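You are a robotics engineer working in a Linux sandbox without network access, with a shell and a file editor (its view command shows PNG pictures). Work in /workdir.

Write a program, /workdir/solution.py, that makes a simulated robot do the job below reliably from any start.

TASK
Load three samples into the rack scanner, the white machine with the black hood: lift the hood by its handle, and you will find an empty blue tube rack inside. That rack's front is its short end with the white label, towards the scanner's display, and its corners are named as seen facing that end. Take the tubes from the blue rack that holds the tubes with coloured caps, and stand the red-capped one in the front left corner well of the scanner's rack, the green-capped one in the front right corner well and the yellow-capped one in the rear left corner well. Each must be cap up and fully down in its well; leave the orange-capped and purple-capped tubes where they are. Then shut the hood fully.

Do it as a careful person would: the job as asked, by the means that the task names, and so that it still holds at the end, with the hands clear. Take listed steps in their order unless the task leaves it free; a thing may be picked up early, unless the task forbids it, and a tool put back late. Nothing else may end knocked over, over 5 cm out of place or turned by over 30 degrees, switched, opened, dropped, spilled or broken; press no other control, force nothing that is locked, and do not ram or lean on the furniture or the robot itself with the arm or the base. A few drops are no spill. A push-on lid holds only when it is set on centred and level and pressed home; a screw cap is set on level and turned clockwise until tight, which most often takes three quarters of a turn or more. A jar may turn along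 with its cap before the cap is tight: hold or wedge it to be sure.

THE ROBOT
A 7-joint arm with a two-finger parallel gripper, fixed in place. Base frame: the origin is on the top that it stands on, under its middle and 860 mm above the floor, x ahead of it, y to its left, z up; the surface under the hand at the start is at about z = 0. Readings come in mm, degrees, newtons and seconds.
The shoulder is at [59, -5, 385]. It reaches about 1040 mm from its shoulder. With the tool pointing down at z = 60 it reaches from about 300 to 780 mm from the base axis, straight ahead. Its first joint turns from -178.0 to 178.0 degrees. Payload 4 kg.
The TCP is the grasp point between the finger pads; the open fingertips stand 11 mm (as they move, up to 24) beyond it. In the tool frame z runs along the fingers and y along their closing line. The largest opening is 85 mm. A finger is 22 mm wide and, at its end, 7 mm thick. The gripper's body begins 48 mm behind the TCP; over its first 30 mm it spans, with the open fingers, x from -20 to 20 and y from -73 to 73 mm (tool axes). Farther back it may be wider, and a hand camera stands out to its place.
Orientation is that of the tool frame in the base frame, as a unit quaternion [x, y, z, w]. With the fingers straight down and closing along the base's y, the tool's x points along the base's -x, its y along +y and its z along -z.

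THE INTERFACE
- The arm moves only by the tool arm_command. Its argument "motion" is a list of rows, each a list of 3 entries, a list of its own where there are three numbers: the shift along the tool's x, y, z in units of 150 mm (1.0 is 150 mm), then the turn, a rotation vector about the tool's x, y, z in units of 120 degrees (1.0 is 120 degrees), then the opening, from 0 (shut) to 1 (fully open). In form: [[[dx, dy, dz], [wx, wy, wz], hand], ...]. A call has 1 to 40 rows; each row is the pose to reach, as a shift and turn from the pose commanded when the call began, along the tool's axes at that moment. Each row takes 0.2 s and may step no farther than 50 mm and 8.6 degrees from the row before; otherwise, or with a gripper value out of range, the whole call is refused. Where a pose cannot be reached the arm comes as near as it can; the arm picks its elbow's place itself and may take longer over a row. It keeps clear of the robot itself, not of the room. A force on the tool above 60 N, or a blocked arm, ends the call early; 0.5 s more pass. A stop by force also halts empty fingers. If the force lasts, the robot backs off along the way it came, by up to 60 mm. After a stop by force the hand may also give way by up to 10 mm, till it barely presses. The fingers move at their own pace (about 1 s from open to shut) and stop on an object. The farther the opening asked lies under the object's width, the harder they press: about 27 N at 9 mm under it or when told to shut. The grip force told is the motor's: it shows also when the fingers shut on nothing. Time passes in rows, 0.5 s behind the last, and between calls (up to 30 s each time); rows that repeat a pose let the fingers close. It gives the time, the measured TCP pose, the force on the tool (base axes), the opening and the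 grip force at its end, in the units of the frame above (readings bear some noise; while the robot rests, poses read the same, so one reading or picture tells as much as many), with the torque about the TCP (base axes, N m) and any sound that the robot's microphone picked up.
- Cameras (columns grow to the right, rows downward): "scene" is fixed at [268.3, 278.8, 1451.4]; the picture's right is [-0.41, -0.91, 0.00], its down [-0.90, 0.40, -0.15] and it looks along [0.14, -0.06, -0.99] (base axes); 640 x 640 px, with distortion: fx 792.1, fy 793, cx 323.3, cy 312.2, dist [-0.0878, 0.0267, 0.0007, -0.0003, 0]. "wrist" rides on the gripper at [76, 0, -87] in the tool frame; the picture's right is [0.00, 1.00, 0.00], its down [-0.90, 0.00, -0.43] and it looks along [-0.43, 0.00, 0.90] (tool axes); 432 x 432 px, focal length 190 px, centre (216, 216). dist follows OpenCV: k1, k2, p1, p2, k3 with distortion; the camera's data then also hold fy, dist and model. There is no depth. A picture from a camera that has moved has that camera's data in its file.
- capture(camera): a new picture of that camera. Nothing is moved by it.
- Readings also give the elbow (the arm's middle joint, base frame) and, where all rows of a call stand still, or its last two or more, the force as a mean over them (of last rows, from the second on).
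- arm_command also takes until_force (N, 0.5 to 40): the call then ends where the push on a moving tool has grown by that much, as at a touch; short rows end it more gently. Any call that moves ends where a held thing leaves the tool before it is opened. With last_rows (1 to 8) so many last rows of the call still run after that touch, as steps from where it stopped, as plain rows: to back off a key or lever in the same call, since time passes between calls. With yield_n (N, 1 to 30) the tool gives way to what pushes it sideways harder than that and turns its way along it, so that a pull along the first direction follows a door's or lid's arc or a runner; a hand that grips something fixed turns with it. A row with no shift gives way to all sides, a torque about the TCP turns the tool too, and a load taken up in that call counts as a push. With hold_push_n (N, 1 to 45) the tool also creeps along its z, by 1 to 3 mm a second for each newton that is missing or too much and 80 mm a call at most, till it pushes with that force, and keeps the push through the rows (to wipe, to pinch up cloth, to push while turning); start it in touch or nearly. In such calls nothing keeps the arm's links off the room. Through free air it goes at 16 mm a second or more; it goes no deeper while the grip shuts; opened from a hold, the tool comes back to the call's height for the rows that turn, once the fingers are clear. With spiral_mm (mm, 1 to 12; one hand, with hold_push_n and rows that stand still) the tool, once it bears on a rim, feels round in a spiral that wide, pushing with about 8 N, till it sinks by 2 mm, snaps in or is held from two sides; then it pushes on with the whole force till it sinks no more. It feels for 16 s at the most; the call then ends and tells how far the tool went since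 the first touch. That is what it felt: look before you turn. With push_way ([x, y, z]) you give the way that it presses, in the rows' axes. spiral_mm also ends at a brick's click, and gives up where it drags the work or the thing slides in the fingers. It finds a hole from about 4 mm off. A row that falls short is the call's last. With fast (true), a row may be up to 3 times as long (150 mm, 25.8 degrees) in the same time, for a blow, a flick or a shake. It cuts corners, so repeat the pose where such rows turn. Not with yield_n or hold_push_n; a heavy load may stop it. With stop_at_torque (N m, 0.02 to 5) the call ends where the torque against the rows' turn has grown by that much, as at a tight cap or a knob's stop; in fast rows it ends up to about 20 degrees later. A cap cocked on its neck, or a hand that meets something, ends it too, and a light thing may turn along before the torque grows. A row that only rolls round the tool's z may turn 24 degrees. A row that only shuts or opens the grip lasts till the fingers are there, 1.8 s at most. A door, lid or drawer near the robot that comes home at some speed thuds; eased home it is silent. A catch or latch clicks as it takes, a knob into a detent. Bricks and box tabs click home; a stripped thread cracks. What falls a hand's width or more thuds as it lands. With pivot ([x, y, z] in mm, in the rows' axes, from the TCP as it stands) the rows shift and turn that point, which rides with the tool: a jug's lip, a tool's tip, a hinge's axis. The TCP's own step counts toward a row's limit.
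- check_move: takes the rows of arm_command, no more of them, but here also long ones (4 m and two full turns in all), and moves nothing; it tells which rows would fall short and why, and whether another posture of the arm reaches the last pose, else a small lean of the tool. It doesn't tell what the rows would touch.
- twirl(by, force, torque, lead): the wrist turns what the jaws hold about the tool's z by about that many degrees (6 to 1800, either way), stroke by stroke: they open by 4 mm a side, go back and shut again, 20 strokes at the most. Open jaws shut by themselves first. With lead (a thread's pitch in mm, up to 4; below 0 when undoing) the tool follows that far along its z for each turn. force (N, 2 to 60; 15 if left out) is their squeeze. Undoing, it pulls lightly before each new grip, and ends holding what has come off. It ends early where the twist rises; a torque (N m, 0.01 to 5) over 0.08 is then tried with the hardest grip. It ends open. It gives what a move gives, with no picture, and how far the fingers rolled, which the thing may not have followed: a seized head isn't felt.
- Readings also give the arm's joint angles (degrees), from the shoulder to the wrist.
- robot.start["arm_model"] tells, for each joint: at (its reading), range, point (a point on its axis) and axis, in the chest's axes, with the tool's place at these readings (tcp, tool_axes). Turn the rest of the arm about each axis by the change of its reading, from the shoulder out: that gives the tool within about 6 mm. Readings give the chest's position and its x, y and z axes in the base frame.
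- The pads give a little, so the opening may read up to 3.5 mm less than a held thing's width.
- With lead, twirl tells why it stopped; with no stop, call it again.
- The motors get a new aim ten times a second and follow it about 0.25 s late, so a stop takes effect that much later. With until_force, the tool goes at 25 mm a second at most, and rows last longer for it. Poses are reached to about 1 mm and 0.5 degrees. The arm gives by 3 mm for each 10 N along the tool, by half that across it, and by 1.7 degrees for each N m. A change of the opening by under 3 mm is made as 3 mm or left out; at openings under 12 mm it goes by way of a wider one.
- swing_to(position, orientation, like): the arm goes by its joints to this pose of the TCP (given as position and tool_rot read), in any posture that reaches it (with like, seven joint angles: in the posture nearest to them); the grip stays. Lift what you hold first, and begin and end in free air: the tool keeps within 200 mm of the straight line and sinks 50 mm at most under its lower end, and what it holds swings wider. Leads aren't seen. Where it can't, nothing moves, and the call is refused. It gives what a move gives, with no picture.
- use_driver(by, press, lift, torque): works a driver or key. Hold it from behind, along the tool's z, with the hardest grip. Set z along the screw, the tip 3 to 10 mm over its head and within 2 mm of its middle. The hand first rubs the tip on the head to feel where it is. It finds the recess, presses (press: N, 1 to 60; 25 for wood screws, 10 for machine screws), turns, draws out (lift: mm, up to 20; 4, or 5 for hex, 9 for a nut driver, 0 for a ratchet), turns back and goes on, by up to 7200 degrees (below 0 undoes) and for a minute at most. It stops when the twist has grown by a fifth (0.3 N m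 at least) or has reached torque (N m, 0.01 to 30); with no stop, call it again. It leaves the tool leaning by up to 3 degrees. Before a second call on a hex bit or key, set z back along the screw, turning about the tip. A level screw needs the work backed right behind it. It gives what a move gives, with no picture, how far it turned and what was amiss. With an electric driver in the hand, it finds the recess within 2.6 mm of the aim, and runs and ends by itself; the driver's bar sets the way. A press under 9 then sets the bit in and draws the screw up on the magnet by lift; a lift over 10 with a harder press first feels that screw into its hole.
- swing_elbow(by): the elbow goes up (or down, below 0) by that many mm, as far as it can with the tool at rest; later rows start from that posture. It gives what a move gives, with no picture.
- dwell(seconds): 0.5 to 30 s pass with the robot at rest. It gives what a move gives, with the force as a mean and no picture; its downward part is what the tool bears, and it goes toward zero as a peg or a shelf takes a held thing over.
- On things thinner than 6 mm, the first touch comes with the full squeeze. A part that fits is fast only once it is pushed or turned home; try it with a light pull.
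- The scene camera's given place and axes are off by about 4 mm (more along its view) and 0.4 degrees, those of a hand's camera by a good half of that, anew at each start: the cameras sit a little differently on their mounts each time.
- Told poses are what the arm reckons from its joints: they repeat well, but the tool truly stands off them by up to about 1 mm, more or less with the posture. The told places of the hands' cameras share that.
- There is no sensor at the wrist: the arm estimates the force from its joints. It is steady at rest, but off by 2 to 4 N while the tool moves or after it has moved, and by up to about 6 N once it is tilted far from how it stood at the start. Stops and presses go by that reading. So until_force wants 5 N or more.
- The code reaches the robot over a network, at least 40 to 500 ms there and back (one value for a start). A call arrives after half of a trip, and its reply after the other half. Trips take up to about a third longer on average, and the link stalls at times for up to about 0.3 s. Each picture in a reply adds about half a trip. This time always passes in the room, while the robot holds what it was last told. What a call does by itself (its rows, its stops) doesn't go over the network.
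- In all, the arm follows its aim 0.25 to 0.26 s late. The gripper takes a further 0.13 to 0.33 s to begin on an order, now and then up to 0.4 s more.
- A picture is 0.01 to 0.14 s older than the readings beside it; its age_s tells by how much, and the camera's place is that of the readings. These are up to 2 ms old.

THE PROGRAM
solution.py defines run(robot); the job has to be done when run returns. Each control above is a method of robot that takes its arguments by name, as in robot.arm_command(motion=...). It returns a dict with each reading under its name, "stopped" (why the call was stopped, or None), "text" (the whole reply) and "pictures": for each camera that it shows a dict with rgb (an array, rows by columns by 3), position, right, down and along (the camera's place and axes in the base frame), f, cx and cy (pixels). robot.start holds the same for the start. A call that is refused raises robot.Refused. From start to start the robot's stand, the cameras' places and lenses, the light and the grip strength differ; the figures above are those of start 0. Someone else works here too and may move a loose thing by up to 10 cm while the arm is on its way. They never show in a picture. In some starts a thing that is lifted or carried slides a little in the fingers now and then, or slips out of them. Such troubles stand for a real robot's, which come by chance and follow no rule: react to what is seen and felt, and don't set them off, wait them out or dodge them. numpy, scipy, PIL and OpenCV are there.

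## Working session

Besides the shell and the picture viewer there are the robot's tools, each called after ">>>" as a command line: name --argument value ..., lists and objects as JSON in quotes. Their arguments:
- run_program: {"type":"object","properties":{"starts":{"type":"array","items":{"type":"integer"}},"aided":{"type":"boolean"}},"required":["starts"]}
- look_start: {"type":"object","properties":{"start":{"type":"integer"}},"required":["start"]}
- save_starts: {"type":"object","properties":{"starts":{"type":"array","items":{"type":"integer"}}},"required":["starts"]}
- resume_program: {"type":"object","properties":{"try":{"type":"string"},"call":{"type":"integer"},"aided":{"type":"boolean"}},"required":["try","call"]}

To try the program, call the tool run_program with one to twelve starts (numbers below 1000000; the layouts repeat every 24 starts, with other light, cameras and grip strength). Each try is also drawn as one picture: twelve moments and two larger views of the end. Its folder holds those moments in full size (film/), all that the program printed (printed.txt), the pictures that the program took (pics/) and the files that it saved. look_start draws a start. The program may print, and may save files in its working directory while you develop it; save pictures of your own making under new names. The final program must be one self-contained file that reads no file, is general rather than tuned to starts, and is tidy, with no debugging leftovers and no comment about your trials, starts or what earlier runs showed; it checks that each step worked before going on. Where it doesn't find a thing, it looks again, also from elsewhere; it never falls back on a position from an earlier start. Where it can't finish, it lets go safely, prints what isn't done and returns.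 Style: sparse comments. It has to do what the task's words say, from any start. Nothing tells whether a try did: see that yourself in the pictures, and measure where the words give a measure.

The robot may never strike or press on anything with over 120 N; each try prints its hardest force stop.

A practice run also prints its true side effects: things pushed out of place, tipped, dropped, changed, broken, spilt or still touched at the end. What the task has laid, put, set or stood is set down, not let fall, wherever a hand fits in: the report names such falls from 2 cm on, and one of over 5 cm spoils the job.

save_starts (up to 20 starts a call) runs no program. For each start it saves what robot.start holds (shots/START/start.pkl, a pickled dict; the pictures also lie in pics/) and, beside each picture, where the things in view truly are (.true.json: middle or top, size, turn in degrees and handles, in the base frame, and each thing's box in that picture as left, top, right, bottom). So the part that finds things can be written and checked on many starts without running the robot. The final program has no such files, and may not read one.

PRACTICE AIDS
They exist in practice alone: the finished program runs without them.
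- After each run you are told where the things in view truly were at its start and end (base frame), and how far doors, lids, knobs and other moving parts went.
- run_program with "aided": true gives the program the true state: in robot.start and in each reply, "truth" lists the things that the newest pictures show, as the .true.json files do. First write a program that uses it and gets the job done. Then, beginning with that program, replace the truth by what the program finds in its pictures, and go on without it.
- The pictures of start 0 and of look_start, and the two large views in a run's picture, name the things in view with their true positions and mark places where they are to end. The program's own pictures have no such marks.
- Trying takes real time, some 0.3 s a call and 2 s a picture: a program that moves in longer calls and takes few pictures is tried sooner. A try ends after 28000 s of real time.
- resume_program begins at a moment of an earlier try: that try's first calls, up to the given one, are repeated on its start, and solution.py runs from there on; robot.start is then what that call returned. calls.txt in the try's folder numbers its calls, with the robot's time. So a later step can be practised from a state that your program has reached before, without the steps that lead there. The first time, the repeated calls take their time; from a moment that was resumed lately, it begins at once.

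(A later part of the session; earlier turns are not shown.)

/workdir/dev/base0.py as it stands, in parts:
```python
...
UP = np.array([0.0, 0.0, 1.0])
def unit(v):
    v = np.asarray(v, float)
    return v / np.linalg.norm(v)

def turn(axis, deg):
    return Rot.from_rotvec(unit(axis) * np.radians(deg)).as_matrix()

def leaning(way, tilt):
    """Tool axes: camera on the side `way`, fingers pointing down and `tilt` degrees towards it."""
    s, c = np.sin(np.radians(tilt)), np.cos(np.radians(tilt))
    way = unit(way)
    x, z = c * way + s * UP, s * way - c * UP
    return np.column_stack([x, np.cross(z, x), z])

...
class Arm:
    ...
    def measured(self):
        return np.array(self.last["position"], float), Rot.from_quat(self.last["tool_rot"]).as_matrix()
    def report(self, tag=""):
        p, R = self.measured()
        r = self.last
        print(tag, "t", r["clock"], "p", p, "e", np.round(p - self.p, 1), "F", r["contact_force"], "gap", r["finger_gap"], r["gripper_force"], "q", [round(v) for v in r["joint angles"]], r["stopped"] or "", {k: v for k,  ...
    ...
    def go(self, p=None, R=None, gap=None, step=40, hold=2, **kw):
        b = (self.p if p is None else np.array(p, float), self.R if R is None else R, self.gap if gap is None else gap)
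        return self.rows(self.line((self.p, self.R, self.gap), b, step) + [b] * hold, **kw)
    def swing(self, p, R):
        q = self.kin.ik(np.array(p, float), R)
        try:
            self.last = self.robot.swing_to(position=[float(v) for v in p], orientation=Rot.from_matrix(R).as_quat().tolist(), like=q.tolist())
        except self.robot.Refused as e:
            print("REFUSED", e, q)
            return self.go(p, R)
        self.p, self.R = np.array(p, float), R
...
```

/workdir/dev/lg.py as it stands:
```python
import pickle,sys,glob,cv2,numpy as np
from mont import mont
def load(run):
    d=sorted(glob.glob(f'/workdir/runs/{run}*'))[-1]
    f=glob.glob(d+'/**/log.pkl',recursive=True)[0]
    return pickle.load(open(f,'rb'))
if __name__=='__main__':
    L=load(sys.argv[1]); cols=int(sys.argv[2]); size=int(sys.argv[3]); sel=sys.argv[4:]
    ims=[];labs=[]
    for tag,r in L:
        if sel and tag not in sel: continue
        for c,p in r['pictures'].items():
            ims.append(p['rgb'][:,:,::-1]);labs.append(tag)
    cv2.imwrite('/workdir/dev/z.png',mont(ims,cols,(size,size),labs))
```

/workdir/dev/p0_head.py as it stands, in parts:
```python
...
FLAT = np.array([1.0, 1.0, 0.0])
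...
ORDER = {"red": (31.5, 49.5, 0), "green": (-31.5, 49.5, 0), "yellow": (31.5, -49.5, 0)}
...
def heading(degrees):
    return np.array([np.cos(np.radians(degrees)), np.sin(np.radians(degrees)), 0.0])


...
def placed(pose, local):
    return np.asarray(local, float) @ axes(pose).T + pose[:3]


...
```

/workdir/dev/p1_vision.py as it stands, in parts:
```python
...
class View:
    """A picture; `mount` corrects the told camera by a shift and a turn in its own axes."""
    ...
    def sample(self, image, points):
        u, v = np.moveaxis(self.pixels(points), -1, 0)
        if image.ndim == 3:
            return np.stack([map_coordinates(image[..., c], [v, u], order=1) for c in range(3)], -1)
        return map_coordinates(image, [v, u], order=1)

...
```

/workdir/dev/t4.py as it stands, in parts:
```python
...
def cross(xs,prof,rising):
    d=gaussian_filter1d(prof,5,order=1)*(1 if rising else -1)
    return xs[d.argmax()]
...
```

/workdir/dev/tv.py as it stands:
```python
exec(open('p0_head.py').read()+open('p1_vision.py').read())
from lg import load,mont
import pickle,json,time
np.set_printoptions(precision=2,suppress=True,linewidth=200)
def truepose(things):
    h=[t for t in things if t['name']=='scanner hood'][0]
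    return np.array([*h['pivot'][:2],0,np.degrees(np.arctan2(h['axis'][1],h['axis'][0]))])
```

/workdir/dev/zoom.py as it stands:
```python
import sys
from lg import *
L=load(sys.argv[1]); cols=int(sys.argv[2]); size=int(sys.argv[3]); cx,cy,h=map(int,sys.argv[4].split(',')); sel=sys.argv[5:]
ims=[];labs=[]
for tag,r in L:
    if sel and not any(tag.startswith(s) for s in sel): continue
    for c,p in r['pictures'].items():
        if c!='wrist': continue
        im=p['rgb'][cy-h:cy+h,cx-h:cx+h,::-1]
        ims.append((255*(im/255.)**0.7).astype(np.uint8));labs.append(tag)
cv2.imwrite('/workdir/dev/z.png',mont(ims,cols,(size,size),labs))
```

```bash
cd /workdir/dev; cat > e5.py <<'E'

def run(robot):
    import builtins
    out = open("out.txt", "w")
    def pr(*a): builtins.print(*a, file=out, flush=True)
    globals()["print"] = pr
    np.set_printoptions(precision=1, suppress=True)
    A = Arm(robot)
    h = [t for t in robot.start["truth"] if t["name"] == "scanner hood"][0]
    ax = unit(h["axis"]); piv = np.array(h["pivot"]); piv[2] = 0; fw = np.cross(UP, ax)
    W = lambda a, f, z: piv + a * ax + f * fw + z * UP
    R = leaning(turn(UP, -25) @ ax, 15)
    p = W(30, 140, 200)
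    E = lambda: A.measured()[0] - A.p
    for k in range(2):
        A.swing(p + 30 * UP, R); pr("swing", E())
        e = []
        for _ in range(5):
            A.go(p + 4 * UP, hold=0); a = E(); A.go(p, hold=0); e += [a, E(), "|"]
        pr("updown", *e)
        e = []
        for _ in range(5):
            A.go(p + 4 * UP, hold=0); A.go(p, step=2, hold=0, until_force=6); e.append(E())
        pr("updown uf", *e)
        e = []
        for j in range(10):
            A.go(p + [0.1 * j, 0, 0], hold=0); e.append(E())
        pr("steps", *e)
        e = []
        for j in range(10):
            A.go(p - j * UP, hold=0); e.append(E())
        pr("down", *e)
    A.go(W(-120, 240, 220))
    for tilt, gap in ((0, 0), (0, 8), (0, 24), (0, 40), (15, 8), (-15, 8), (35, 8), (-35, 8), (-45, 8)):
        R = leaning(ax, tilt)
        A.go(W(-160, 270, 120), R, gap=gap, hold=0)
        A.go(W(-160, 270, 32))
        A.go(W(-160, 270, 10), step=1, until_force=6); pr(tilt, gap); A.report("touch")
        A.go(W(-160, 270, 120))
E
cat base0.py e5.py > ../solution.py
```

```text
(no output)
```

>>> run_program --starts '[1]' --aided true

```text
start 1: the program ran to its end; ended at 180 s after 119 calls; force stops 0; side effects: none; picture: runs/008_start1/film.png
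truly, at the start (base frame, mm): scanner hood middle [750.0, -122.0, 113.0], turned to -0.0 degrees (shut 0.0, open 100.0); yellow capped tube middle [315.0, -251.0, 21.0], turned 180.0 degrees; green capped tube middle [288.0, -251.0, 21.0], turned 180.0 degrees; tube reader middle [540.0, -100.0, 31.0], turned 180.0 degrees
truly, at the end (base frame, mm): scanner hood middle [750.0, -122.0, 113.0], turned to -0.0 degrees (shut 0.0, open 100.0); red capped tube middle [351.0, -251.0, 21.0], turned 180.0 degrees; yellow capped tube middle [315.0, -251.0, 21.0], turned 180.0 degrees; green capped tube middle [288.0, -251.0, 21.0], turned 180.0 degrees; clear key middle [515.0, -52.0, 21.0], slid to -0.0 (shut 0.0, open 2.0); tube reader middle [540.0, -100.0, 31.0], turned 180.0 degrees; rack scanner middle [750.0, -120.0, 43.0], turned 180.0 degrees; tube reader cord middle [549.0, -296.0, 7.0]; tube cap middle [351.0, -251.0, 42.0], turned 180.0 degrees; window sponge middle [440.0, -300.0, 16.0]; tube cap middle [315.0, -251.0, 42.0], turned 180.0 degrees; tube cap middle [351.0, -296.0, 42.0], turned 180.0 degrees; tube cap middle [288.0, -251.0, 42.0], turned 180.0 degrees; orange capped tube middle [351.0, -296.0, 21.0], turned 180.0 degrees; rack scanner cord middle [730.0, -334.0, 9.0]
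truly, parts that move: scanner hood turns from 0 (shut) to 100 (open) degrees: -0 at the start, -0 to -0 on the way, -0 at the end; clear key slides from 0 (shut) to 2 (open) mm: -0 at the start, -0 to -0 on the way, -0 at the end
```

```bash
cd /workdir; grep -v ^STOP runs/008_start1/out.txt | sed 's/: the force on.*//; s/  */ /g' | cut -c1-330
```

```text
swing [ 0.3 -0.4 0.1]
updown [0. 0.2 0.4] [ 0.4 0.1 -0.1] | [-0.3 0.1 0.7] [0.1 0.2 0.3] | [0.2 0.4 0.3] [0.6 0.3 0.2] | [0. 0.2 0.6] [ 0.1 0.1 -0.5] | [0.1 0.3 0.9] [ 0.4 0.3 -0.6] |
updown uf [ 0.1 0.4 -0.5] [0.2 0.4 0. ] [ 0. -0.2 -0.5] [ 0.6 0.4 -0.1] [ 0.3 0.4 -0.3]
steps [ 0.3 0.5 -0.2] [ 0.2 0.4 -0.3] [ 0.1 0.4 -0.3] [ 0. 0.4 -0.2] [-0.1 -0.5 -0.3] [-0.2 -0.5 -0.4] [-0.3 -0.4 -0.4] [-0.4 -0.4 -0.4] [-0.5 -0.4 -0.4] [-0.6 -0.4 -0.4]
down [ 0.3 -0.5 -0.4] [ 0.3 -0.5 0.6] [ 0.1 -0.3 0.5] [ 0.3 -0.3 0.1] [ 0. -0.6 0.1] [ 0.1 -0.4 -0.1] [ 0. -0.2 -0.2] [-0.1 -0.3 -0.4] [-0.2 -0.3 -0.4] [-0.1 -0.3 -0.3]
swing [0.6 0. 0. ]
updown [0.5 0. 0.6] [ 0.3 -0.1 -0.1] | [0.1 0.1 0.8] [ 0.2 0. -0.3] | [-0.1 0.4 0.9] [-0.1 0.1 -0.3] | [-0.2 0.1 0.5] [-0.3 0.1 0. ] | [-0.4 0.4 0.5] [0.1 0.4 0.3] |
updown uf [-0.2 -0.4 -0.2] [ 0.3 0.2 -0.4] [0.4 0.4 0.1] [ 0.4 0.4 -0.4] [ 0.3 0.2 -0.4]
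steps [ 0.3 0.2 -0.3] [ 0.2 0.2 -0.4] [ 0.1 0.2 -0.4] [ 0. 0.2 -0.4] [-0.1 0.2 -0.4] [-0.2 0.2 -0.4] [-0.3 0.2 -0.4] [-0.4 0.2 -0.4] [-0.5 0.2 -0.4] [ 0.1 -0.1 -0.4]
down [0. 0.1 0. ] [0.1 0.1 0. ] [0.2 0.2 0. ] [ 0. 0.1 -0.3] [ 0. 0.2 -0.3] [ 0. 0.3 -0.5] [-0.1 0.3 0.3] [ 0.2 -0.7 -0.6] [ 0. -0.6 -0.2] [ 0. -0.7 -0.4]
0 0
touch t 105.4 p [589.4 60.1 23.7] e [0. 0. 0.] F [-1.0, 0.0, 2.9] gap 0.0 26.5 q [2, 60, -7, 88, 11, 33, -15] stopped in row 12
0 8
touch t 114.1 p [590.5 60. 24. ] e [0. 0. 0.] F [0.7, 0.0, 2.5] gap 8.2 0.1 q [2, 60, -7, 87, 10, 34, -14] stopped in row 12
0 24
touch t 122.8 p [590. 59.6 23.7] e [0. 0. 0.] F [-1.3, 1.6, 1.5] gap 24.2 0.1 q [3, 60, -6, 87, 10, 34, -14] stopped in row 13
0 40
touch t 131.8 p [589.5 60.2 22.3] e [0. 0. 0.] F [-0.5, 2.0, 2.4] gap 40.2 0.1 q [3, 60, -6, 88, 9, 33, -13] stopped in row 14
15 8
touch t 140.0 p [590.7 59.8 26.3] e [0. 0. 0.] F [-0.7, 1.9, 2.9] gap 8.2 0.1 q [8, 56, 1, 104, 12, 5, -19] stopped in row 10
-15 8
touch t 148.5 p [590. 60. 25.8] e [0. 0. 0.] F [0.0, -0.6, 3.2] gap 8.2 0.1 q [2, 68, -7, 67, 6, 61, -9] stopped in row 11
35 8
touch t 157.6 p [589.9 59.7 26.5] e [0. 0. 0.] F [-3.0, 2.2, 2.9] gap 8.2 0.0 q [20, 61, 14, 122, 5, -36, -22] stopped in row 9
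-35 8
touch t 167.7 p [589.7 60.3 25.6] e [0. 0. 0.] F [-0.9, -1.2, 2.4] gap 8.2 0.2 q [4, 88, -7, 25, 3, 102, -6] stopped in row 11
-45 8
touch t 177.9 p [591.8 59.4 49.5] e [ 1.8 -0.6 39.5] F [-1.7, -2.7, 2.6] gap 8.2 0.1 q [4, 95, -6, 5, 2, 118, -6] 
```

```bash
cd /workdir/dev
cat > t7.py <<'E'
from tv import *
M=pickle.load(open('mounts.pkl','rb'))
ring=np.array([3*heading(a) for a in range(0,360,30)])
def hsv(c): return cv2.cvtColor(np.float32(c).reshape(1,1,3),cv2.COLOR_RGB2HSV)[0,0]
for i in range(8):
    L=dict(load('007_start%d'%i)); S=truepose(L['start']['truth'])
    v=View(L['srcred']['pictures']['wrist'],M[i])
    o=''
    for c,(x,y) in dict(r=(31.5,49.5),y=(-4.5,49.5),g=(-31.5,49.5),o=(31.5,4.5),p=(-31.5,4.5),sp=(120,0)).items():
        h=hsv(np.median(v.sample(v.rgb,placed(S,np.array([x-430,y-90,44])+ring)),0)); o+=' %s %3d %.2f %3d'%(c,*h)
    v=View(L['donered']['pictures']['wrist'],M[i]) if 'donered' in L else None
    if v: o+=' | r %3d %.2f %3d'%tuple(hsv(np.median(v.sample(v.rgb,placed(S,np.array([31.5,139.5,118])+ring)),0)))
    print(i,o)
    o=''
    for c in ORDER:
        if 'above'+c not in L: continue
        r=L['above'+c]; v=View(r['pictures']['wrist'],M[i]); P,R=np.array(r['position']),Rot.from_quat(r['tool_rot']).as_matrix()
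        F=P+18*R[:,2]-34*UP; way=unit(R[:,0]*FLAT); red=v.rgb[...,0].copy()
        xs=np.arange(-4,10,.1); ys=np.arange(-7,7,.1)
        pr=v.sample(red,F+xs[:,None,None]*way+np.linspace(-1,1,3)[:,None]*R[:,1]).mean(1); d=-gaussian_filter1d(pr,5,order=1)*10
        x=xs[d.argmax()]
        pr=v.sample(red,F+ys[:,None,None]*R[:,1]+(x+np.linspace(-5,-3,3))[:,None]*way).mean(1); e=gaussian_filter1d(pr,5,order=1)
        o+='   %s x %.1f (%d) y %.2f w %.1f'%(c[0],x,d.max(),(ys[e.argmax()]+ys[e.argmin()])/2,ys[e.argmin()]-ys[e.argmax()])
    print(o)
E
python3 t7.py; python3 zoom.py 007_start0 1 500 216,200,30 overgreen
```

```text
0  r 292 0.49 133 y  60 0.23 200 g 191 0.55 169 o  10 0.50 150 p 240 0.66 179 sp 166 0.82  62 | r 336 0.70 135
   r x 2.7 (34) y -0.00 w 8.2   y x 1.8 (46) y 0.20 w 8.2
1  r 259 0.42 130 y  98 0.11 202 g 194 0.52 197 o  29 0.33 117 p 245 0.76 150 sp 169 0.85  61 | r 294 0.52 105
   r x 3.1 (38) y -0.35 w 8.3   g x 2.2 (40) y -0.10 w 8.6   y x 2.7 (53) y -0.10 w 7.2
2  r 296 0.45 112 y  55 0.26 191 g 191 0.54 164 o 359 0.43 140 p 250 0.69 152 sp 161 0.83  57
   g x 1.7 (34) y -0.00 w 8.4   y x 1.2 (40) y 0.30 w 8.2
3  r 339 0.66 204 y  58 0.32 246 g 164 0.44 201 o  22 0.65 230 p 260 0.63 220 sp 156 0.75  78 | r 335 0.63 167
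   r x 2.6 (73) y -0.35 w 8.3   g x 1.8 (52) y 0.35 w 8.9   y x 2.7 (63) y 0.05 w 8.1
4  r 337 0.62 183 y  58 0.30 235 g 173 0.53 195 o  12 0.56 219 p 252 0.67 197 sp 161 0.79  77 | r 300 0.48 141
   r x 3.7 (35) y -0.35 w 8.9   g x 3.6 (37) y -0.55 w 9.3   y x 3.3 (41) y 0.05 w 8.5
5  r 344 0.64 150 y  45 0.29 211 g 171 0.49 156 o  13 0.61 192 p 249 0.66 174 sp 165 0.82  55 | r 331 0.68 118
   r x 2.3 (53) y -0.30 w 8.0   g x 2.9 (53) y -0.30 w 8.6   y x 1.9 (53) y 0.35 w 7.5
6  r 340 0.62 161 y  57 0.35 207 g 171 0.56 161 o  13 0.60 189 p 250 0.69 165 sp 163 0.82  60
   g x 2.5 (36) y -0.25 w 8.9   y x 2.9 (51) y -0.25 w 8.1
7  r 335 0.54 121 y  49 0.21 150 g 188 0.40 130 o  21 0.67 142 p 248 0.64 150 sp 158 0.84  54 | r 345 0.80 110
   r x 2.6 (36) y -0.25 w 8.3   g x 2.7 (31) y 0.45 w 9.3   y x 3.2 (43) y 0.60 w 8.0
```

View /workdir/dev/z.png

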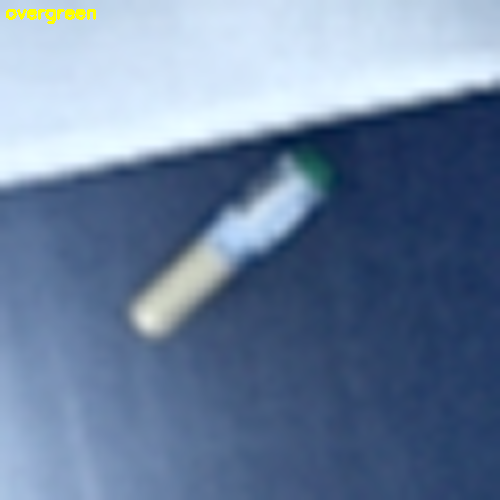

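```bash
cd /workdir; ls dev runs; cat dev/p0_head.py; cat dev/p1_vision.py
```

```text
dev:
base0.py
e1.py
e2.py
e3.py
e4.py
e5.py
lg.py
m0.png
m1.png
m2.png
m3.png
mont.py
mounts.pkl
p0_head.py
p1_vision.py
t1.py
t2.py
t3.py
t4.py
t5.py
t6.py
t7.py
tv.py
vis0.py
w0.png
w1.png
z.png
zoom.py

runs:
003_start0
004_start4
005_start4
006_start4
007_start0
007_start1
007_start2
007_start3
007_start4
007_start5
007_start6
007_start7
008_start1
"""Opens the rack scanner, stands three colour-capped tubes in its rack and shuts it."""
import itertools

import cv2
import numpy as np
from scipy.ndimage import gaussian_filter1d, map_coordinates
from scipy.optimize import least_squares
from scipy.spatial.transform import Rotation as Rot

UP = np.array([0.0, 0.0, 1.0])
FLAT = np.array([1.0, 1.0, 0.0])

# Sizes in mm. A pose is (x, y, z, yaw in degrees); a rack's lies under its middle.
PITCH, RACK_TOP, WELL_FLOOR, TUBE = 9.0, 25.0, 2.0, 42.0
WELLS = np.array([[(i - 3.5) * PITCH, (j - 5.5) * PITCH, 0] for i in range(8) for j in range(12)])

# The scanner's pose lies under its hinge: x to the left as one faces it, y to its front.
DECK_TOP, HOOD_TOP, HOOD_OPEN = 72.0, 131.0, 100.0
HINGE = np.array([0.0, 0.0, 80.0])
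HANDLE = np.array([0.0, 194.0, 110.0])
NEST = np.array([0.0, 90.0, 74.0])
ORDER = {"red": (31.5, 49.5, 0), "green": (-31.5, 49.5, 0), "yellow": (31.5, -49.5, 0)}


class Failed(Exception):
    pass


def unit(v):
    return np.asarray(v, float) / np.linalg.norm(v)


def turn(axis, degrees):
    return Rot.from_rotvec(unit(axis) * np.radians(degrees)).as_matrix()


def heading(degrees):
    return np.array([np.cos(np.radians(degrees)), np.sin(np.radians(degrees)), 0.0])


def wrapped(degrees, period=360):
    return (degrees + period / 2) % period - period / 2


def axes(pose):
    return np.column_stack([heading(pose[3]), heading(pose[3] + 90), UP])


def placed(pose, local):
    return np.asarray(local, float) @ axes(pose).T + pose[:3]


def within(pose, points):
    return (np.asarray(points, float) - pose[:3]) @ axes(pose)


def lattice(*ranges):
    return np.array(list(itertools.product(*ranges)), float)


# ---------------------------------------------------------------- seeing

class View:
    """A picture; `mount` corrects the told camera by a shift and a turn in its own axes."""

    def __init__(self, pic, mount=None):
        self.pic, self.on_hand = pic, mount is not None
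        self.mount = np.zeros(6) if mount is None else mount
        self.rgb = np.asarray(pic["rgb"], np.float32)
        self.grey, self.blue = self.rgb.mean(2), self.rgb[..., 2].copy()
        self.focal = np.array([pic["f"], pic.get("fy", pic["f"])])
        self.centre = np.array([pic["cx"], pic["cy"]]) - 0.5

    def camera(self, mount=None):
        mount = self.mount if mount is None else mount
        told = np.column_stack([self.pic[k] for k in ("right", "down", "along")])
        return self.pic["position"] + told @ mount[:3], told @ Rot.from_rotvec(np.radians(mount[3:])).as_matrix()

    def pixels(self, points):
        eye, rot = self.camera()
        d = (points - eye) @ rot
        depth = np.maximum(d[..., 2], 1e-3)
        x, y = np.clip(d[..., 0] / depth, -1.3, 1.3), np.clip(d[..., 1] / depth, -1.3, 1.3)
        if "dist" in self.pic:
            k1, k2, p1, p2, k3 = self.pic["dist"]
            r = x * x + y * y
            g = 1 + r * (k1 + r * (k2 + r * k3))
            x, y = x * g + 2 * p1 * x * y + p2 * (r + 2 * x * x), y * g + 2 * p2 * x * y + p1 * (r + 2 * y * y)
        return np.stack([x, y], -1) * self.focal + self.centre

    def shows(self, points):
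        u, v = np.moveaxis(self.pixels(points), -1, 0)
        rows, cols = self.grey.shape
        inside = (u > 1) & (v > 1) & (u < cols - 2) & (v < rows - 2)
        if self.on_hand:
            inside &= v < self.centre[1] + 10 + 0.5 * np.maximum(abs(u - self.centre[0]) - 100, 0)
        return inside

    def sample(self, image, points):
        u, v = np.moveaxis(self.pixels(points), -1, 0)
        if image.ndim == 3:
            return np.stack([map_coordinates(image[..., c], [v, u], order=1) for c in range(3)], -1)
        return map_coordinates(image, [v, u], order=1)

    def plan(self, image, middle, half, step):
        """The picture laid out on the level plane round `middle`, and that plane's points."""
        ticks = np.arange(-half, half + step, step)
        x, y = np.meshgrid(ticks, ticks)
        points = np.stack([x, y, 0 * x], -1) + middle
        return self.sample(image, points), points


def matches(view, model, middle, half, yaws, count):
    """The poses at which the model's top face fits the picture best."""
    image, points = view.plan(model.tone(view), middle + model.top * UP, half + model.radius, model.step)
    n = int(model.radius / model.step)
    x, y = np.meshgrid(*[np.arange(-n, n + 1) * model.step] * 2)
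    image = cv2.GaussianBlur(image, (0, 0), 0.5)
    best, best_yaw = np.full(image.shape, -1.0), np.zeros(image.shape)
    for yaw in yaws:
        c, s, _ = heading(yaw)
        face, mask = (a.astype(np.float32) for a in model.face(c * x + s * y, c * y - s * x))
        face = (face - face[mask > 0].mean()) * mask
        mean, square = (cv2.filter2D(a, -1, mask / mask.sum()) for a in (image, image * image))
        spread = np.sqrt((np.maximum(square - mean * mean, 0) + 0.2) * mask.sum())
        score = cv2.filter2D(image, -1, face / np.linalg.norm(face)) / spread
        best_yaw[score > best] = yaw
        best = np.maximum(best, score)
    best[~view.shows(points) | (abs(points - middle)[..., :2].max(-1) > half)] = -1
    poses = []
    while len(poses) < count and best.max() > 0.3:
        at = np.unravel_index(best.argmax(), best.shape)
        poses.append(np.array([*points[at][:2], middle[2], best_yaw[at]]))
        best[np.linalg.norm(points - points[at], axis=-1) < model.apart] = -1
    return poses


def trace(view, model, pose, reach):
    """Looks across each of the model's lines for it; gives the marks found and their rays."""
    points, normals, kinds, weights = model.marks(within(pose, view.camera()[0]))
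    across = np.arange(-reach - 3, reach + 3.01, 0.25)
    along = np.linspace(-2.5, 2.5, 6)[:, None] * np.cross(UP, normals)[:, None, None]
    patch = placed(pose, points[:, None, None] + across[:, None, None] * normals[:, None, None] + along)
    shown = view.shows(patch).all((1, 2))
    profile = view.sample(model.lines(view), patch).mean(2)
    ridge = -gaussian_filter1d(profile, 4 * model.blur, order=2, mode="nearest") * (4 * model.blur) ** 2
    edge = -gaussian_filter1d(profile, 3, order=1, mode="nearest") * 3
    answer = np.where(kinds[:, None] == 0, ridge, edge * kinds[:, None])[:, 12:-12]
    top = answer.argmax(1)
    at = np.clip(top, 1, answer.shape[1] - 2)
    a, b, c = (answer[np.arange(len(at)), at + k] for k in (-1, 0, 1))
    offset = across[12 + at] + 0.125 * (c - a) / np.maximum(2 * b - a - c, 1e-6)
    good = shown & (top == at) & (b > 1 + 0.02 * profile.mean(1))
    eye, rot = view.camera()
    rays = (placed(pose, points + offset[:, None] * normals) - eye) @ rot
    return points[good], normals[good], weights[good], rays[good], len(points)


def misfit(view, traced, pose, mount=None):
    points, normals, _, rays, _ = traced
    eye, rot = view.camera(mount)
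    eye, rays = within(pose, eye), rays @ rot.T @ axes(pose)
    hits = eye + rays * ((points[:, 2] - eye[2]) / rays[:, 2])[:, None]
    return ((hits - points) * normals).sum(1)


def fit(views, model, pose, z_slack, mount_trust=None):
    """Refines a pose; with `mount_trust` also the camera mount that the views share.

    Gives the pose and, for each view, the share of the model's lines that lie where they should.
    """
    first, mount = pose.copy(), views[0].mount
    first_mount = mount.copy()
    for reach in model.reaches:
        traced = [trace(v, model, pose, reach) for v in views]

        def errors(x):
            tried = None if mount_trust is None else x[4:]
            e = np.concatenate([misfit(v, t, x[:4], tried) * t[2] for v, t in zip(views, traced)]) / model.scatter
            priors = [(x[:4] - first) / [50, 50, z_slack, 50]]
            if mount_trust is not None:
                priors.append((x[4:] - first_mount) / mount_trust)
            return np.concatenate([0.5 * np.sign(e) * np.sqrt(np.log1p(e * e)), *priors])

        x = least_squares(errors, pose if mount_trust is None else np.r_[pose, mount], ftol=1e-6).x
        pose = x[:4]
        if mount_trust is not None:
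            mount[:] = x[4:]
    return pose, [np.sum(abs(misfit(v, t, pose)) < 2.5 * model.scatter) / t[4] for v, t in zip(views, traced)]


def locate(view, model, middle, half, yaws=None):
    """The model's pose within `half` of `middle`, or None."""
    found, best = None, model.enough
    for rough in matches(view, model, middle, half, model.yaws if yaws is None else yaws, 4):
        pose, (share,) = fit([view], model, rough, 4)
        if share > best and model.confirmed(view, pose):
            found, best = pose, share
    return found


class Rack:
    top, radius, step, apart, yaws = RACK_TOP, 74, 2.0, 6, np.arange(0, 180, 3)
    blur, scatter, reaches, enough = 0.9, 0.2, (3.5, 2, 1.5), 0.5

    @staticmethod
    def tone(view):
        return np.sqrt(view.blue)

    @staticmethod
    def lines(view):
        return view.blue

    @staticmethod
    def face(x, y):
        walls = np.maximum(*(np.exp(-wrapped(a, PITCH) ** 2 / 3) for a in (x, y)))
        rim = np.clip(np.maximum(abs(x) - 36, abs(y) - 54) / 2 + 0.7, 0, 1)
        return np.maximum(0.7 * walls, rim), (abs(x) < 39.5) & (abs(y) < 60)

    @staticmethod
    def marks(eye):
        long_walls = lattice(np.arange(-3, 4), np.arange(-5.5, 6), [0]) * PITCH
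        cross_walls = lattice(np.arange(-3.5, 4), np.arange(-5, 6), [0]) * PITCH
        normals = np.array([[1.0, 0, 0]] * len(long_walls) + [[0, 1.0, 0]] * len(cross_walls))
        return np.vstack([long_walls, cross_walls]) + RACK_TOP * UP, normals, np.zeros(len(normals)), np.ones(len(normals))

    @staticmethod
    def confirmed(view, pose):
        """On all four sides the last row of wells is dark and the rim beyond it bright."""
        for k, sign in itertools.product((0, 1), (-1, 1)):
            row = WELLS[sign * WELLS[:, k] == WELLS[:, k].max()] + RACK_TOP * UP
            wells, rim = (np.median(view.sample(view.blue, placed(pose, row + np.eye(3)[k] * sign * d))) for d in (0, 6))
            if rim < 1.15 * wells:
                return False
        return True


class Scanner:
    """The shut scanner: a dark hood with one line of white lettering on a white deck."""
    top, radius, step, apart, yaws = HOOD_TOP, 165, 3.5, 12, np.arange(0, 360, 4)
    blur, scatter, reaches, enough = 2.5, 0.6, (9, 5, 3), 0.45
    hood, deck, lettering = (59.8, 8.0, 169.3), (75.0, -20.0, 200.0), 130.0

    @staticmethod
    def tone(view):
        return np.sqrt(view.grey)

    @staticmethod
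    def lines(view):
        return 16 * np.sqrt(view.grey)

    @classmethod
    def face(cls, x, y):
        side, rear, front = cls.hood
        words = np.exp(-(y - cls.lettering) ** 2 / 16) * np.clip((46 - abs(x)) / 4, 0, 1)
        return words, (abs(x) < side - 4) & (y > rear + 5) & (y < front - 8)

    @classmethod
    def marks(cls, eye):
        def outline(side, rear, front, z, kind):
            rows = [(s * side, y, z, s, 0, 0, kind) for s in (-1, 1) for y in np.arange(rear + 14, front - 13, 8)]
            return rows + [(x, y, z, 0, s, 0, kind) for s, y in ((-1, rear), (1, front))
                           for x in np.linspace(14 - side, side - 14, 14)]

        side, rear, front = cls.hood
        deck = np.array(outline(*cls.deck, DECK_TOP - 1, 1))
        hidden = np.zeros(len(deck), bool)
        for z in (DECK_TOP + 20, HOOD_TOP - 20, HOOD_TOP):
            p = deck[:, :3] + (eye - deck[:, :3]) * (z - DECK_TOP) / (eye[2] - DECK_TOP)
            hidden |= (abs(p[:, 0]) < side + 3) & (p[:, 1] > rear - 3) & (p[:, 1] < front + 3)
        hood = np.array(outline(*cls.hood, HOOD_TOP - 2, -1))
        facing = ((eye - hood[:, :3]) * hood[:, 3:6]).sum(1) > 5
        words = [(x, cls.lettering, HOOD_TOP, 0, 1, 0, 0) for x in np.linspace(-40, 40, 14)]
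        rows = np.vstack([deck[~hidden], hood[~facing], words])
        return rows[:, :3], rows[:, 3:6], rows[:, 6], np.ones(len(rows))

    @classmethod
    def confirmed(cls, view, pose):
        points, normals, kinds, _ = cls.marks(within(pose, view.camera()[0]))
        deck = placed(pose, (points - 3 * normals)[kinds == 1])
        words = placed(pose, points[kinds == 0])
        dark = np.median(view.sample(view.grey, placed(pose, lattice((-40, 0, 40), (40, 75, 110), [HOOD_TOP]))))
        deck = deck[view.shows(deck)]
        return len(deck) > 5 and all(np.median(view.sample(view.grey, p)) > 1.5 * dark + 10 for p in (deck, words))
```

```bash
cd /workdir; cat dev/base0.py; cat dev/e4.py; cat dev/tv.py dev/lg.py dev/zoom.py
```

```text
import pickle
import numpy as np
import cv2
from scipy.spatial.transform import Rotation as Rot

KNOWN=['stopped', 'text', 'clock', 'position', 'tool_rot', 'contact_force', 'mean force', 'ft_torque', 'finger_gap', 'gripper_force', 'joint angles', 'elbow', "joints allow a turn about the tool's z of", 'chest position', 'chest axes', 'truth', 'pictures']
UP = np.array([0.0, 0.0, 1.0])

def unit(v):
    v = np.asarray(v, float)
    return v / np.linalg.norm(v)

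def turn(axis, deg):
    return Rot.from_rotvec(unit(axis) * np.radians(deg)).as_matrix()

def leaning(way, tilt):
    """Tool axes: camera on the side `way`, fingers pointing down and `tilt` degrees towards it."""
    s, c = np.sin(np.radians(tilt)), np.cos(np.radians(tilt))
    way = unit(way)
    x, z = c * way + s * UP, s * way - c * UP
    return np.column_stack([x, np.cross(z, x), z])

class Kin:
    def __init__(self, start):
        m = start["arm_model"]
        C, c = np.array(start["chest axes"]).T, np.array(start["chest position"])
        self.at = np.array(m["at"]); self.range = np.array(m["range"])
        self.point = np.array(m["point"]) @ C.T + c
        self.axis = np.array([unit(a) for a in m["axis"]]) @ C.T
        self.tcp = C @ m["tcp"] + c
        self.R = C @ np.array(m["tool_axes"]).T
    def fk(self, q):
        R, t = np.eye(3), np.zeros(3)
        pts, axs = [], []
        Ms = Rot.from_rotvec(self.axis * np.radians(q - self.at)[:, None]).as_matrix()
        for p, a, M in zip(self.point, self.axis, Ms):
            pts.append(R @ p + t); axs.append(R @ a)
            t = t + R @ (p - M @ p); R = R @ M
        return R @ self.tcp + t, R @ self.R, np.array(pts), np.array(axs)
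    def ik(self, p, R):
        w = p - 310 * R[:, 2] - self.point[0]
        az = np.degrees(np.arctan2(w[1], w[0]))
        yaw = (np.degrees(np.arctan2(R[1, 0], R[0, 0])) - az + 180) % 360 - 180
        q = np.array([az, 40, 0, 80, 0, 60, yaw], float)
        free = [0, 1, 3, 4, 5, 6]
        for _ in range(40):
            p1, R1, pts, axs = self.fk(q)
            e = np.r_[(p - p1) / 300, Rot.from_matrix(R @ R1.T).as_rotvec()]
            if np.linalg.norm(e) < 1e-3:
                q[6] = (q[6] + 180) % 360 - 180
                return q
            J = np.vstack([np.cross(axs, p1 - pts).T / 300, axs.T])[:, free]
            d = np.degrees(np.linalg.solve(J.T @ J + 1e-3 * np.eye(6), J.T @ e))
            q[free] += d * min(1, 20 / np.abs(d).max())
            q[3] = max(q[3], 1)
        return None

class Arm:
    def __init__(self, robot):
        self.robot = robot
        self.last = robot.start
        self.p, self.R = self.measured()
        self.gap = min(85.0, robot.start["finger_gap"])
        self.log = []
        self.kin = Kin(robot.start) if "arm_model" in robot.start else None
    def measured(self):
        return np.array(self.last["position"], float), Rot.from_quat(self.last["tool_rot"]).as_matrix()
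    def report(self, tag=""):
        p, R = self.measured()
        r = self.last
        print(tag, "t", r["clock"], "p", p, "e", np.round(p - self.p, 1), "F", r["contact_force"], "gap", r["finger_gap"], r["gripper_force"], "q", [round(v) for v in r["joint angles"]], r["stopped"] or "", {k: v for k, v in r.items() if k not in KNOWN} or "")
    def rows(self, poses, **kw):
        while poses:
            part, poses = poses[:40], poses[40:]
            motion = [[(self.R.T @ (p - self.p) / 150).tolist(), (np.degrees(Rot.from_matrix(self.R.T @ R).as_rotvec()) / 120).tolist(), float(np.clip(g / 85, 0, 1))] for p, R, g in part]
            self.last = self.robot.arm_command(motion=motion, **kw)
            self.p, self.R, self.gap = part[-1]
            if self.last["stopped"]:
                self.report("STOP")
                self.p, self.R = self.measured()
                return False
        return True
    def line(self, a, b, step=40, ang=8):
        (p0, R0, g0), (p1, R1, g1) = a, b
        rv = Rot.from_matrix(R0.T @ R1).as_rotvec()
        n = max(1, int(np.ceil(max(np.linalg.norm(p1 - p0) / step, np.degrees(np.linalg.norm(rv)) / ang))))
        return [(p0 + (p1 - p0) * k / n, R0 @ Rot.from_rotvec(rv * k / n).as_matrix(), g1) for k in range(1, n + 1)]
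    def go(self, p=None, R=None, gap=None, step=40, hold=2, **kw):
        b = (self.p if p is None else np.array(p, float), self.R if R is None else R, self.gap if gap is None else gap)
        return self.rows(self.line((self.p, self.R, self.gap), b, step) + [b] * hold, **kw)
    def swing(self, p, R):
        q = self.kin.ik(np.array(p, float), R)
        try:
            self.last = self.robot.swing_to(position=[float(v) for v in p], orientation=Rot.from_matrix(R).as_quat().tolist(), like=q.tolist())
        except self.robot.Refused as e:
            print("REFUSED", e, q)
            return self.go(p, R)
        self.p, self.R = np.array(p, float), R
    def snap(self, tag, cam="wrist"):
        r = self.robot.capture(camera=cam)
        self.log.append((tag, {**self.last, **r}))
        return r
    def keep(self, tag):
        self.log.append((tag, self.last))
    def save(self):
        pickle.dump(self.log, open("log.pkl", "wb"))

def run(robot):
    import builtins
    out = open("out.txt", "w")
    def pr(*a): builtins.print(*a, file=out, flush=True)
    globals()["print"] = pr
    A = Arm(robot)
    h = [t for t in robot.start["truth"] if t["name"] == "scanner hood"][0]
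    ax = unit(h["axis"]); piv = np.array(h["pivot"]); piv[2] = 0; fw = np.cross(UP, ax)
    W = lambda a, f, z: piv + a * ax + f * fw + z * UP
    A.keep("start")
    def hp(al, back=0):
        R = turn(ax, -10 + 0.1 * al) @ leaning(ax, 20)
        bar = W(0, 0, 80) + turn(ax, al) @ (194 * fw + 30 * UP)
        return bar - (14 + back) * R[:, 2], R
    def true(name):
        t = [t for t in A.log[-1][1]["truth"] if t["name"] == name]
        return t[0] if t else None
    def held(c, tag):
        A.snap(tag + c)
        t = true(c + " capped tube")
        p, R = A.measured()
        pr("HELD", tag, c, A.last["finger_gap"], t and (np.round(R.T @ (t["centre"] - p), 1), t["tilt"], t["centre"]))
    def rolls(tag, aim, R, d):
        for a in (0, 90, -90):
            A.go(aim - d * R[:, 2], R @ turn(UP, a)); A.report("roll"); A.snap("%s%d" % (tag, a))
    try:
        R = leaning(ax, 15)
        A.swing(W(0, 170, 110) - 140 * R[:, 2], R)
        rolls("scan", W(0, 170, 110), R, 140)
        A.go(*hp(0, 100), gap=20, hold=0)
        A.go(*hp(0, 30), gap=20)
        A.go(*hp(0), until_force=8); A.report("at")
        A.go(gap=0, hold=0); A.report("grip")
        A.rows([(*hp(a), 0) for a in list(np.linspace(0, 99, 34)[1:]) + [99] * 2]); A.report("arc")
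        A.go(gap=20, hold=0); A.report("rel")
        A.go(*hp(99, 50)); A.report("back")
        A.go(W(-50, 120, 320), R)
        rolls("in", W(0, 120, 99), R, 110)
        R = leaning(turn(UP, -25) @ ax, 15)
        A.go(W(-100, 170, 190), R); A.snap("in_mid"); A.snap("scene", "scene")
        A.go(W(-55, 115, 150)); A.snap("in_lo")
        A.go(W(-120, 140, 220))
        R1 = leaning(turn(UP, 60) @ ax, 15)
        for c, well in (("red", (31.5, 139.5)), ("green", (-31.5, 139.5)), ("yellow", (31.5, 40.5))):
            A.swing(W(-430, -90, 110) - 65 * unit(R1[:, 0] * [1, 1, 0]), R1); A.report("swing")
            A.snap("src" + c); pr(true("order rack"))
            for _ in range(3):
                t = np.array(true(c + " capped tube")["centre"]) * [1, 1, 0]
                A.go(t + 65 * UP - 18 * R1[:, 2], gap=24, hold=4); A.report("go")
                A.snap("pre" + c); pr(true("order rack"))
                if true(c + " capped tube") is None:
                    A.go(A.p + 100 * UP, gap=85); A.snap("again")
                elif np.linalg.norm(t - np.array(true(c + " capped tube")["centre"]) * [1, 1, 0]) < 2:
                    break
            A.go(t + 36 * UP - 18 * R1[:, 2], until_force=8); A.report("down")
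            A.go(gap=0, hold=0); A.report("grip")
            A.go(A.p + 35 * UP, step=8); A.report("lift"); held(c, "lift")
            A.go(A.p + 100 * UP); A.report("up")
            A.swing(W(-55, 115, 185), R); A.report("swing"); held(c, "over")
            if A.last["finger_gap"] < 4:
                A.snap("scene", "scene"); pr(true(c + " capped tube"))
                continue
            w = W(*well, 0) - 18 * R[:, 2]
            A.go(w + 165 * UP)
            A.go(w + 140 * UP, step=8); A.report("above")
            if c == "red":
                for _ in range(3):
                    A.go(hold=2); A.report("wait")
            for _ in range(3):
                e = (w - A.measured()[0]) * [1, 1, 0]
                if np.linalg.norm(e) < 0.2: break
                A.go(A.p + e); pr("corr", np.round(e, 1)); A.report("corr")
            held(c, "above")
            A.go(A.p - 32 * UP, step=3, until_force=6); A.report("ins"); pr("rel", np.round(A.measured()[0] - w, 1))
            A.go(gap=20, hold=0)
            A.go(A.p + 50 * UP)
            A.go(W(-55, 115, 185)); A.snap("done" + c); pr(true(c + " capped tube"))
        A.go(W(-50, 120, 330))
        A.go(*hp(100, 45)); A.snap("handle")
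        A.go(*hp(100), until_force=8); A.report("at")
        A.go(gap=0, hold=0); A.report("grip")
        A.rows([(*hp(a), 0) for a in list(np.linspace(100, 4, 33)[1:]) + [2.5, 1.5, 0.7, 0, 0, 0]]); A.report("arc")
        A.go(gap=20, hold=0); A.report("rel")
        A.go(*hp(0, 100))
        R = leaning(ax, 15)
        A.go(W(0, 170, 110) - 140 * R[:, 2], R); A.snap("end")
    finally:
        A.save()
exec(open('p0_head.py').read()+open('p1_vision.py').read())
from lg import load,mont
import pickle,json,time
np.set_printoptions(precision=2,suppress=True,linewidth=200)
def truepose(things):
    h=[t for t in things if t['name']=='scanner hood'][0]
    return np.array([*h['pivot'][:2],0,np.degrees(np.arctan2(h['axis'][1],h['axis'][0]))])
import pickle,sys,glob,cv2,numpy as np
from mont import mont
def load(run):
    d=sorted(glob.glob(f'/workdir/runs/{run}*'))[-1]
    f=glob.glob(d+'/**/log.pkl',recursive=True)[0]
    return pickle.load(open(f,'rb'))
if __name__=='__main__':
    L=load(sys.argv[1]); cols=int(sys.argv[2]); size=int(sys.argv[3]); sel=sys.argv[4:]
    ims=[];labs=[]
    for tag,r in L:
        if sel and tag not in sel: continue
        for c,p in r['pictures'].items():
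            ims.append(p['rgb'][:,:,::-1]);labs.append(tag)
    cv2.imwrite('/workdir/dev/z.png',mont(ims,cols,(size,size),labs))
import sys
from lg import *
L=load(sys.argv[1]); cols=int(sys.argv[2]); size=int(sys.argv[3]); cx,cy,h=map(int,sys.argv[4].split(',')); sel=sys.argv[5:]
ims=[];labs=[]
for tag,r in L:
    if sel and not any(tag.startswith(s) for s in sel): continue
    for c,p in r['pictures'].items():
        if c!='wrist': continue
        im=p['rgb'][cy-h:cy+h,cx-h:cx+h,::-1]
        ims.append((255*(im/255.)**0.7).astype(np.uint8));labs.append(tag)
cv2.imwrite('/workdir/dev/z.png',mont(ims,cols,(size,size),labs))
```

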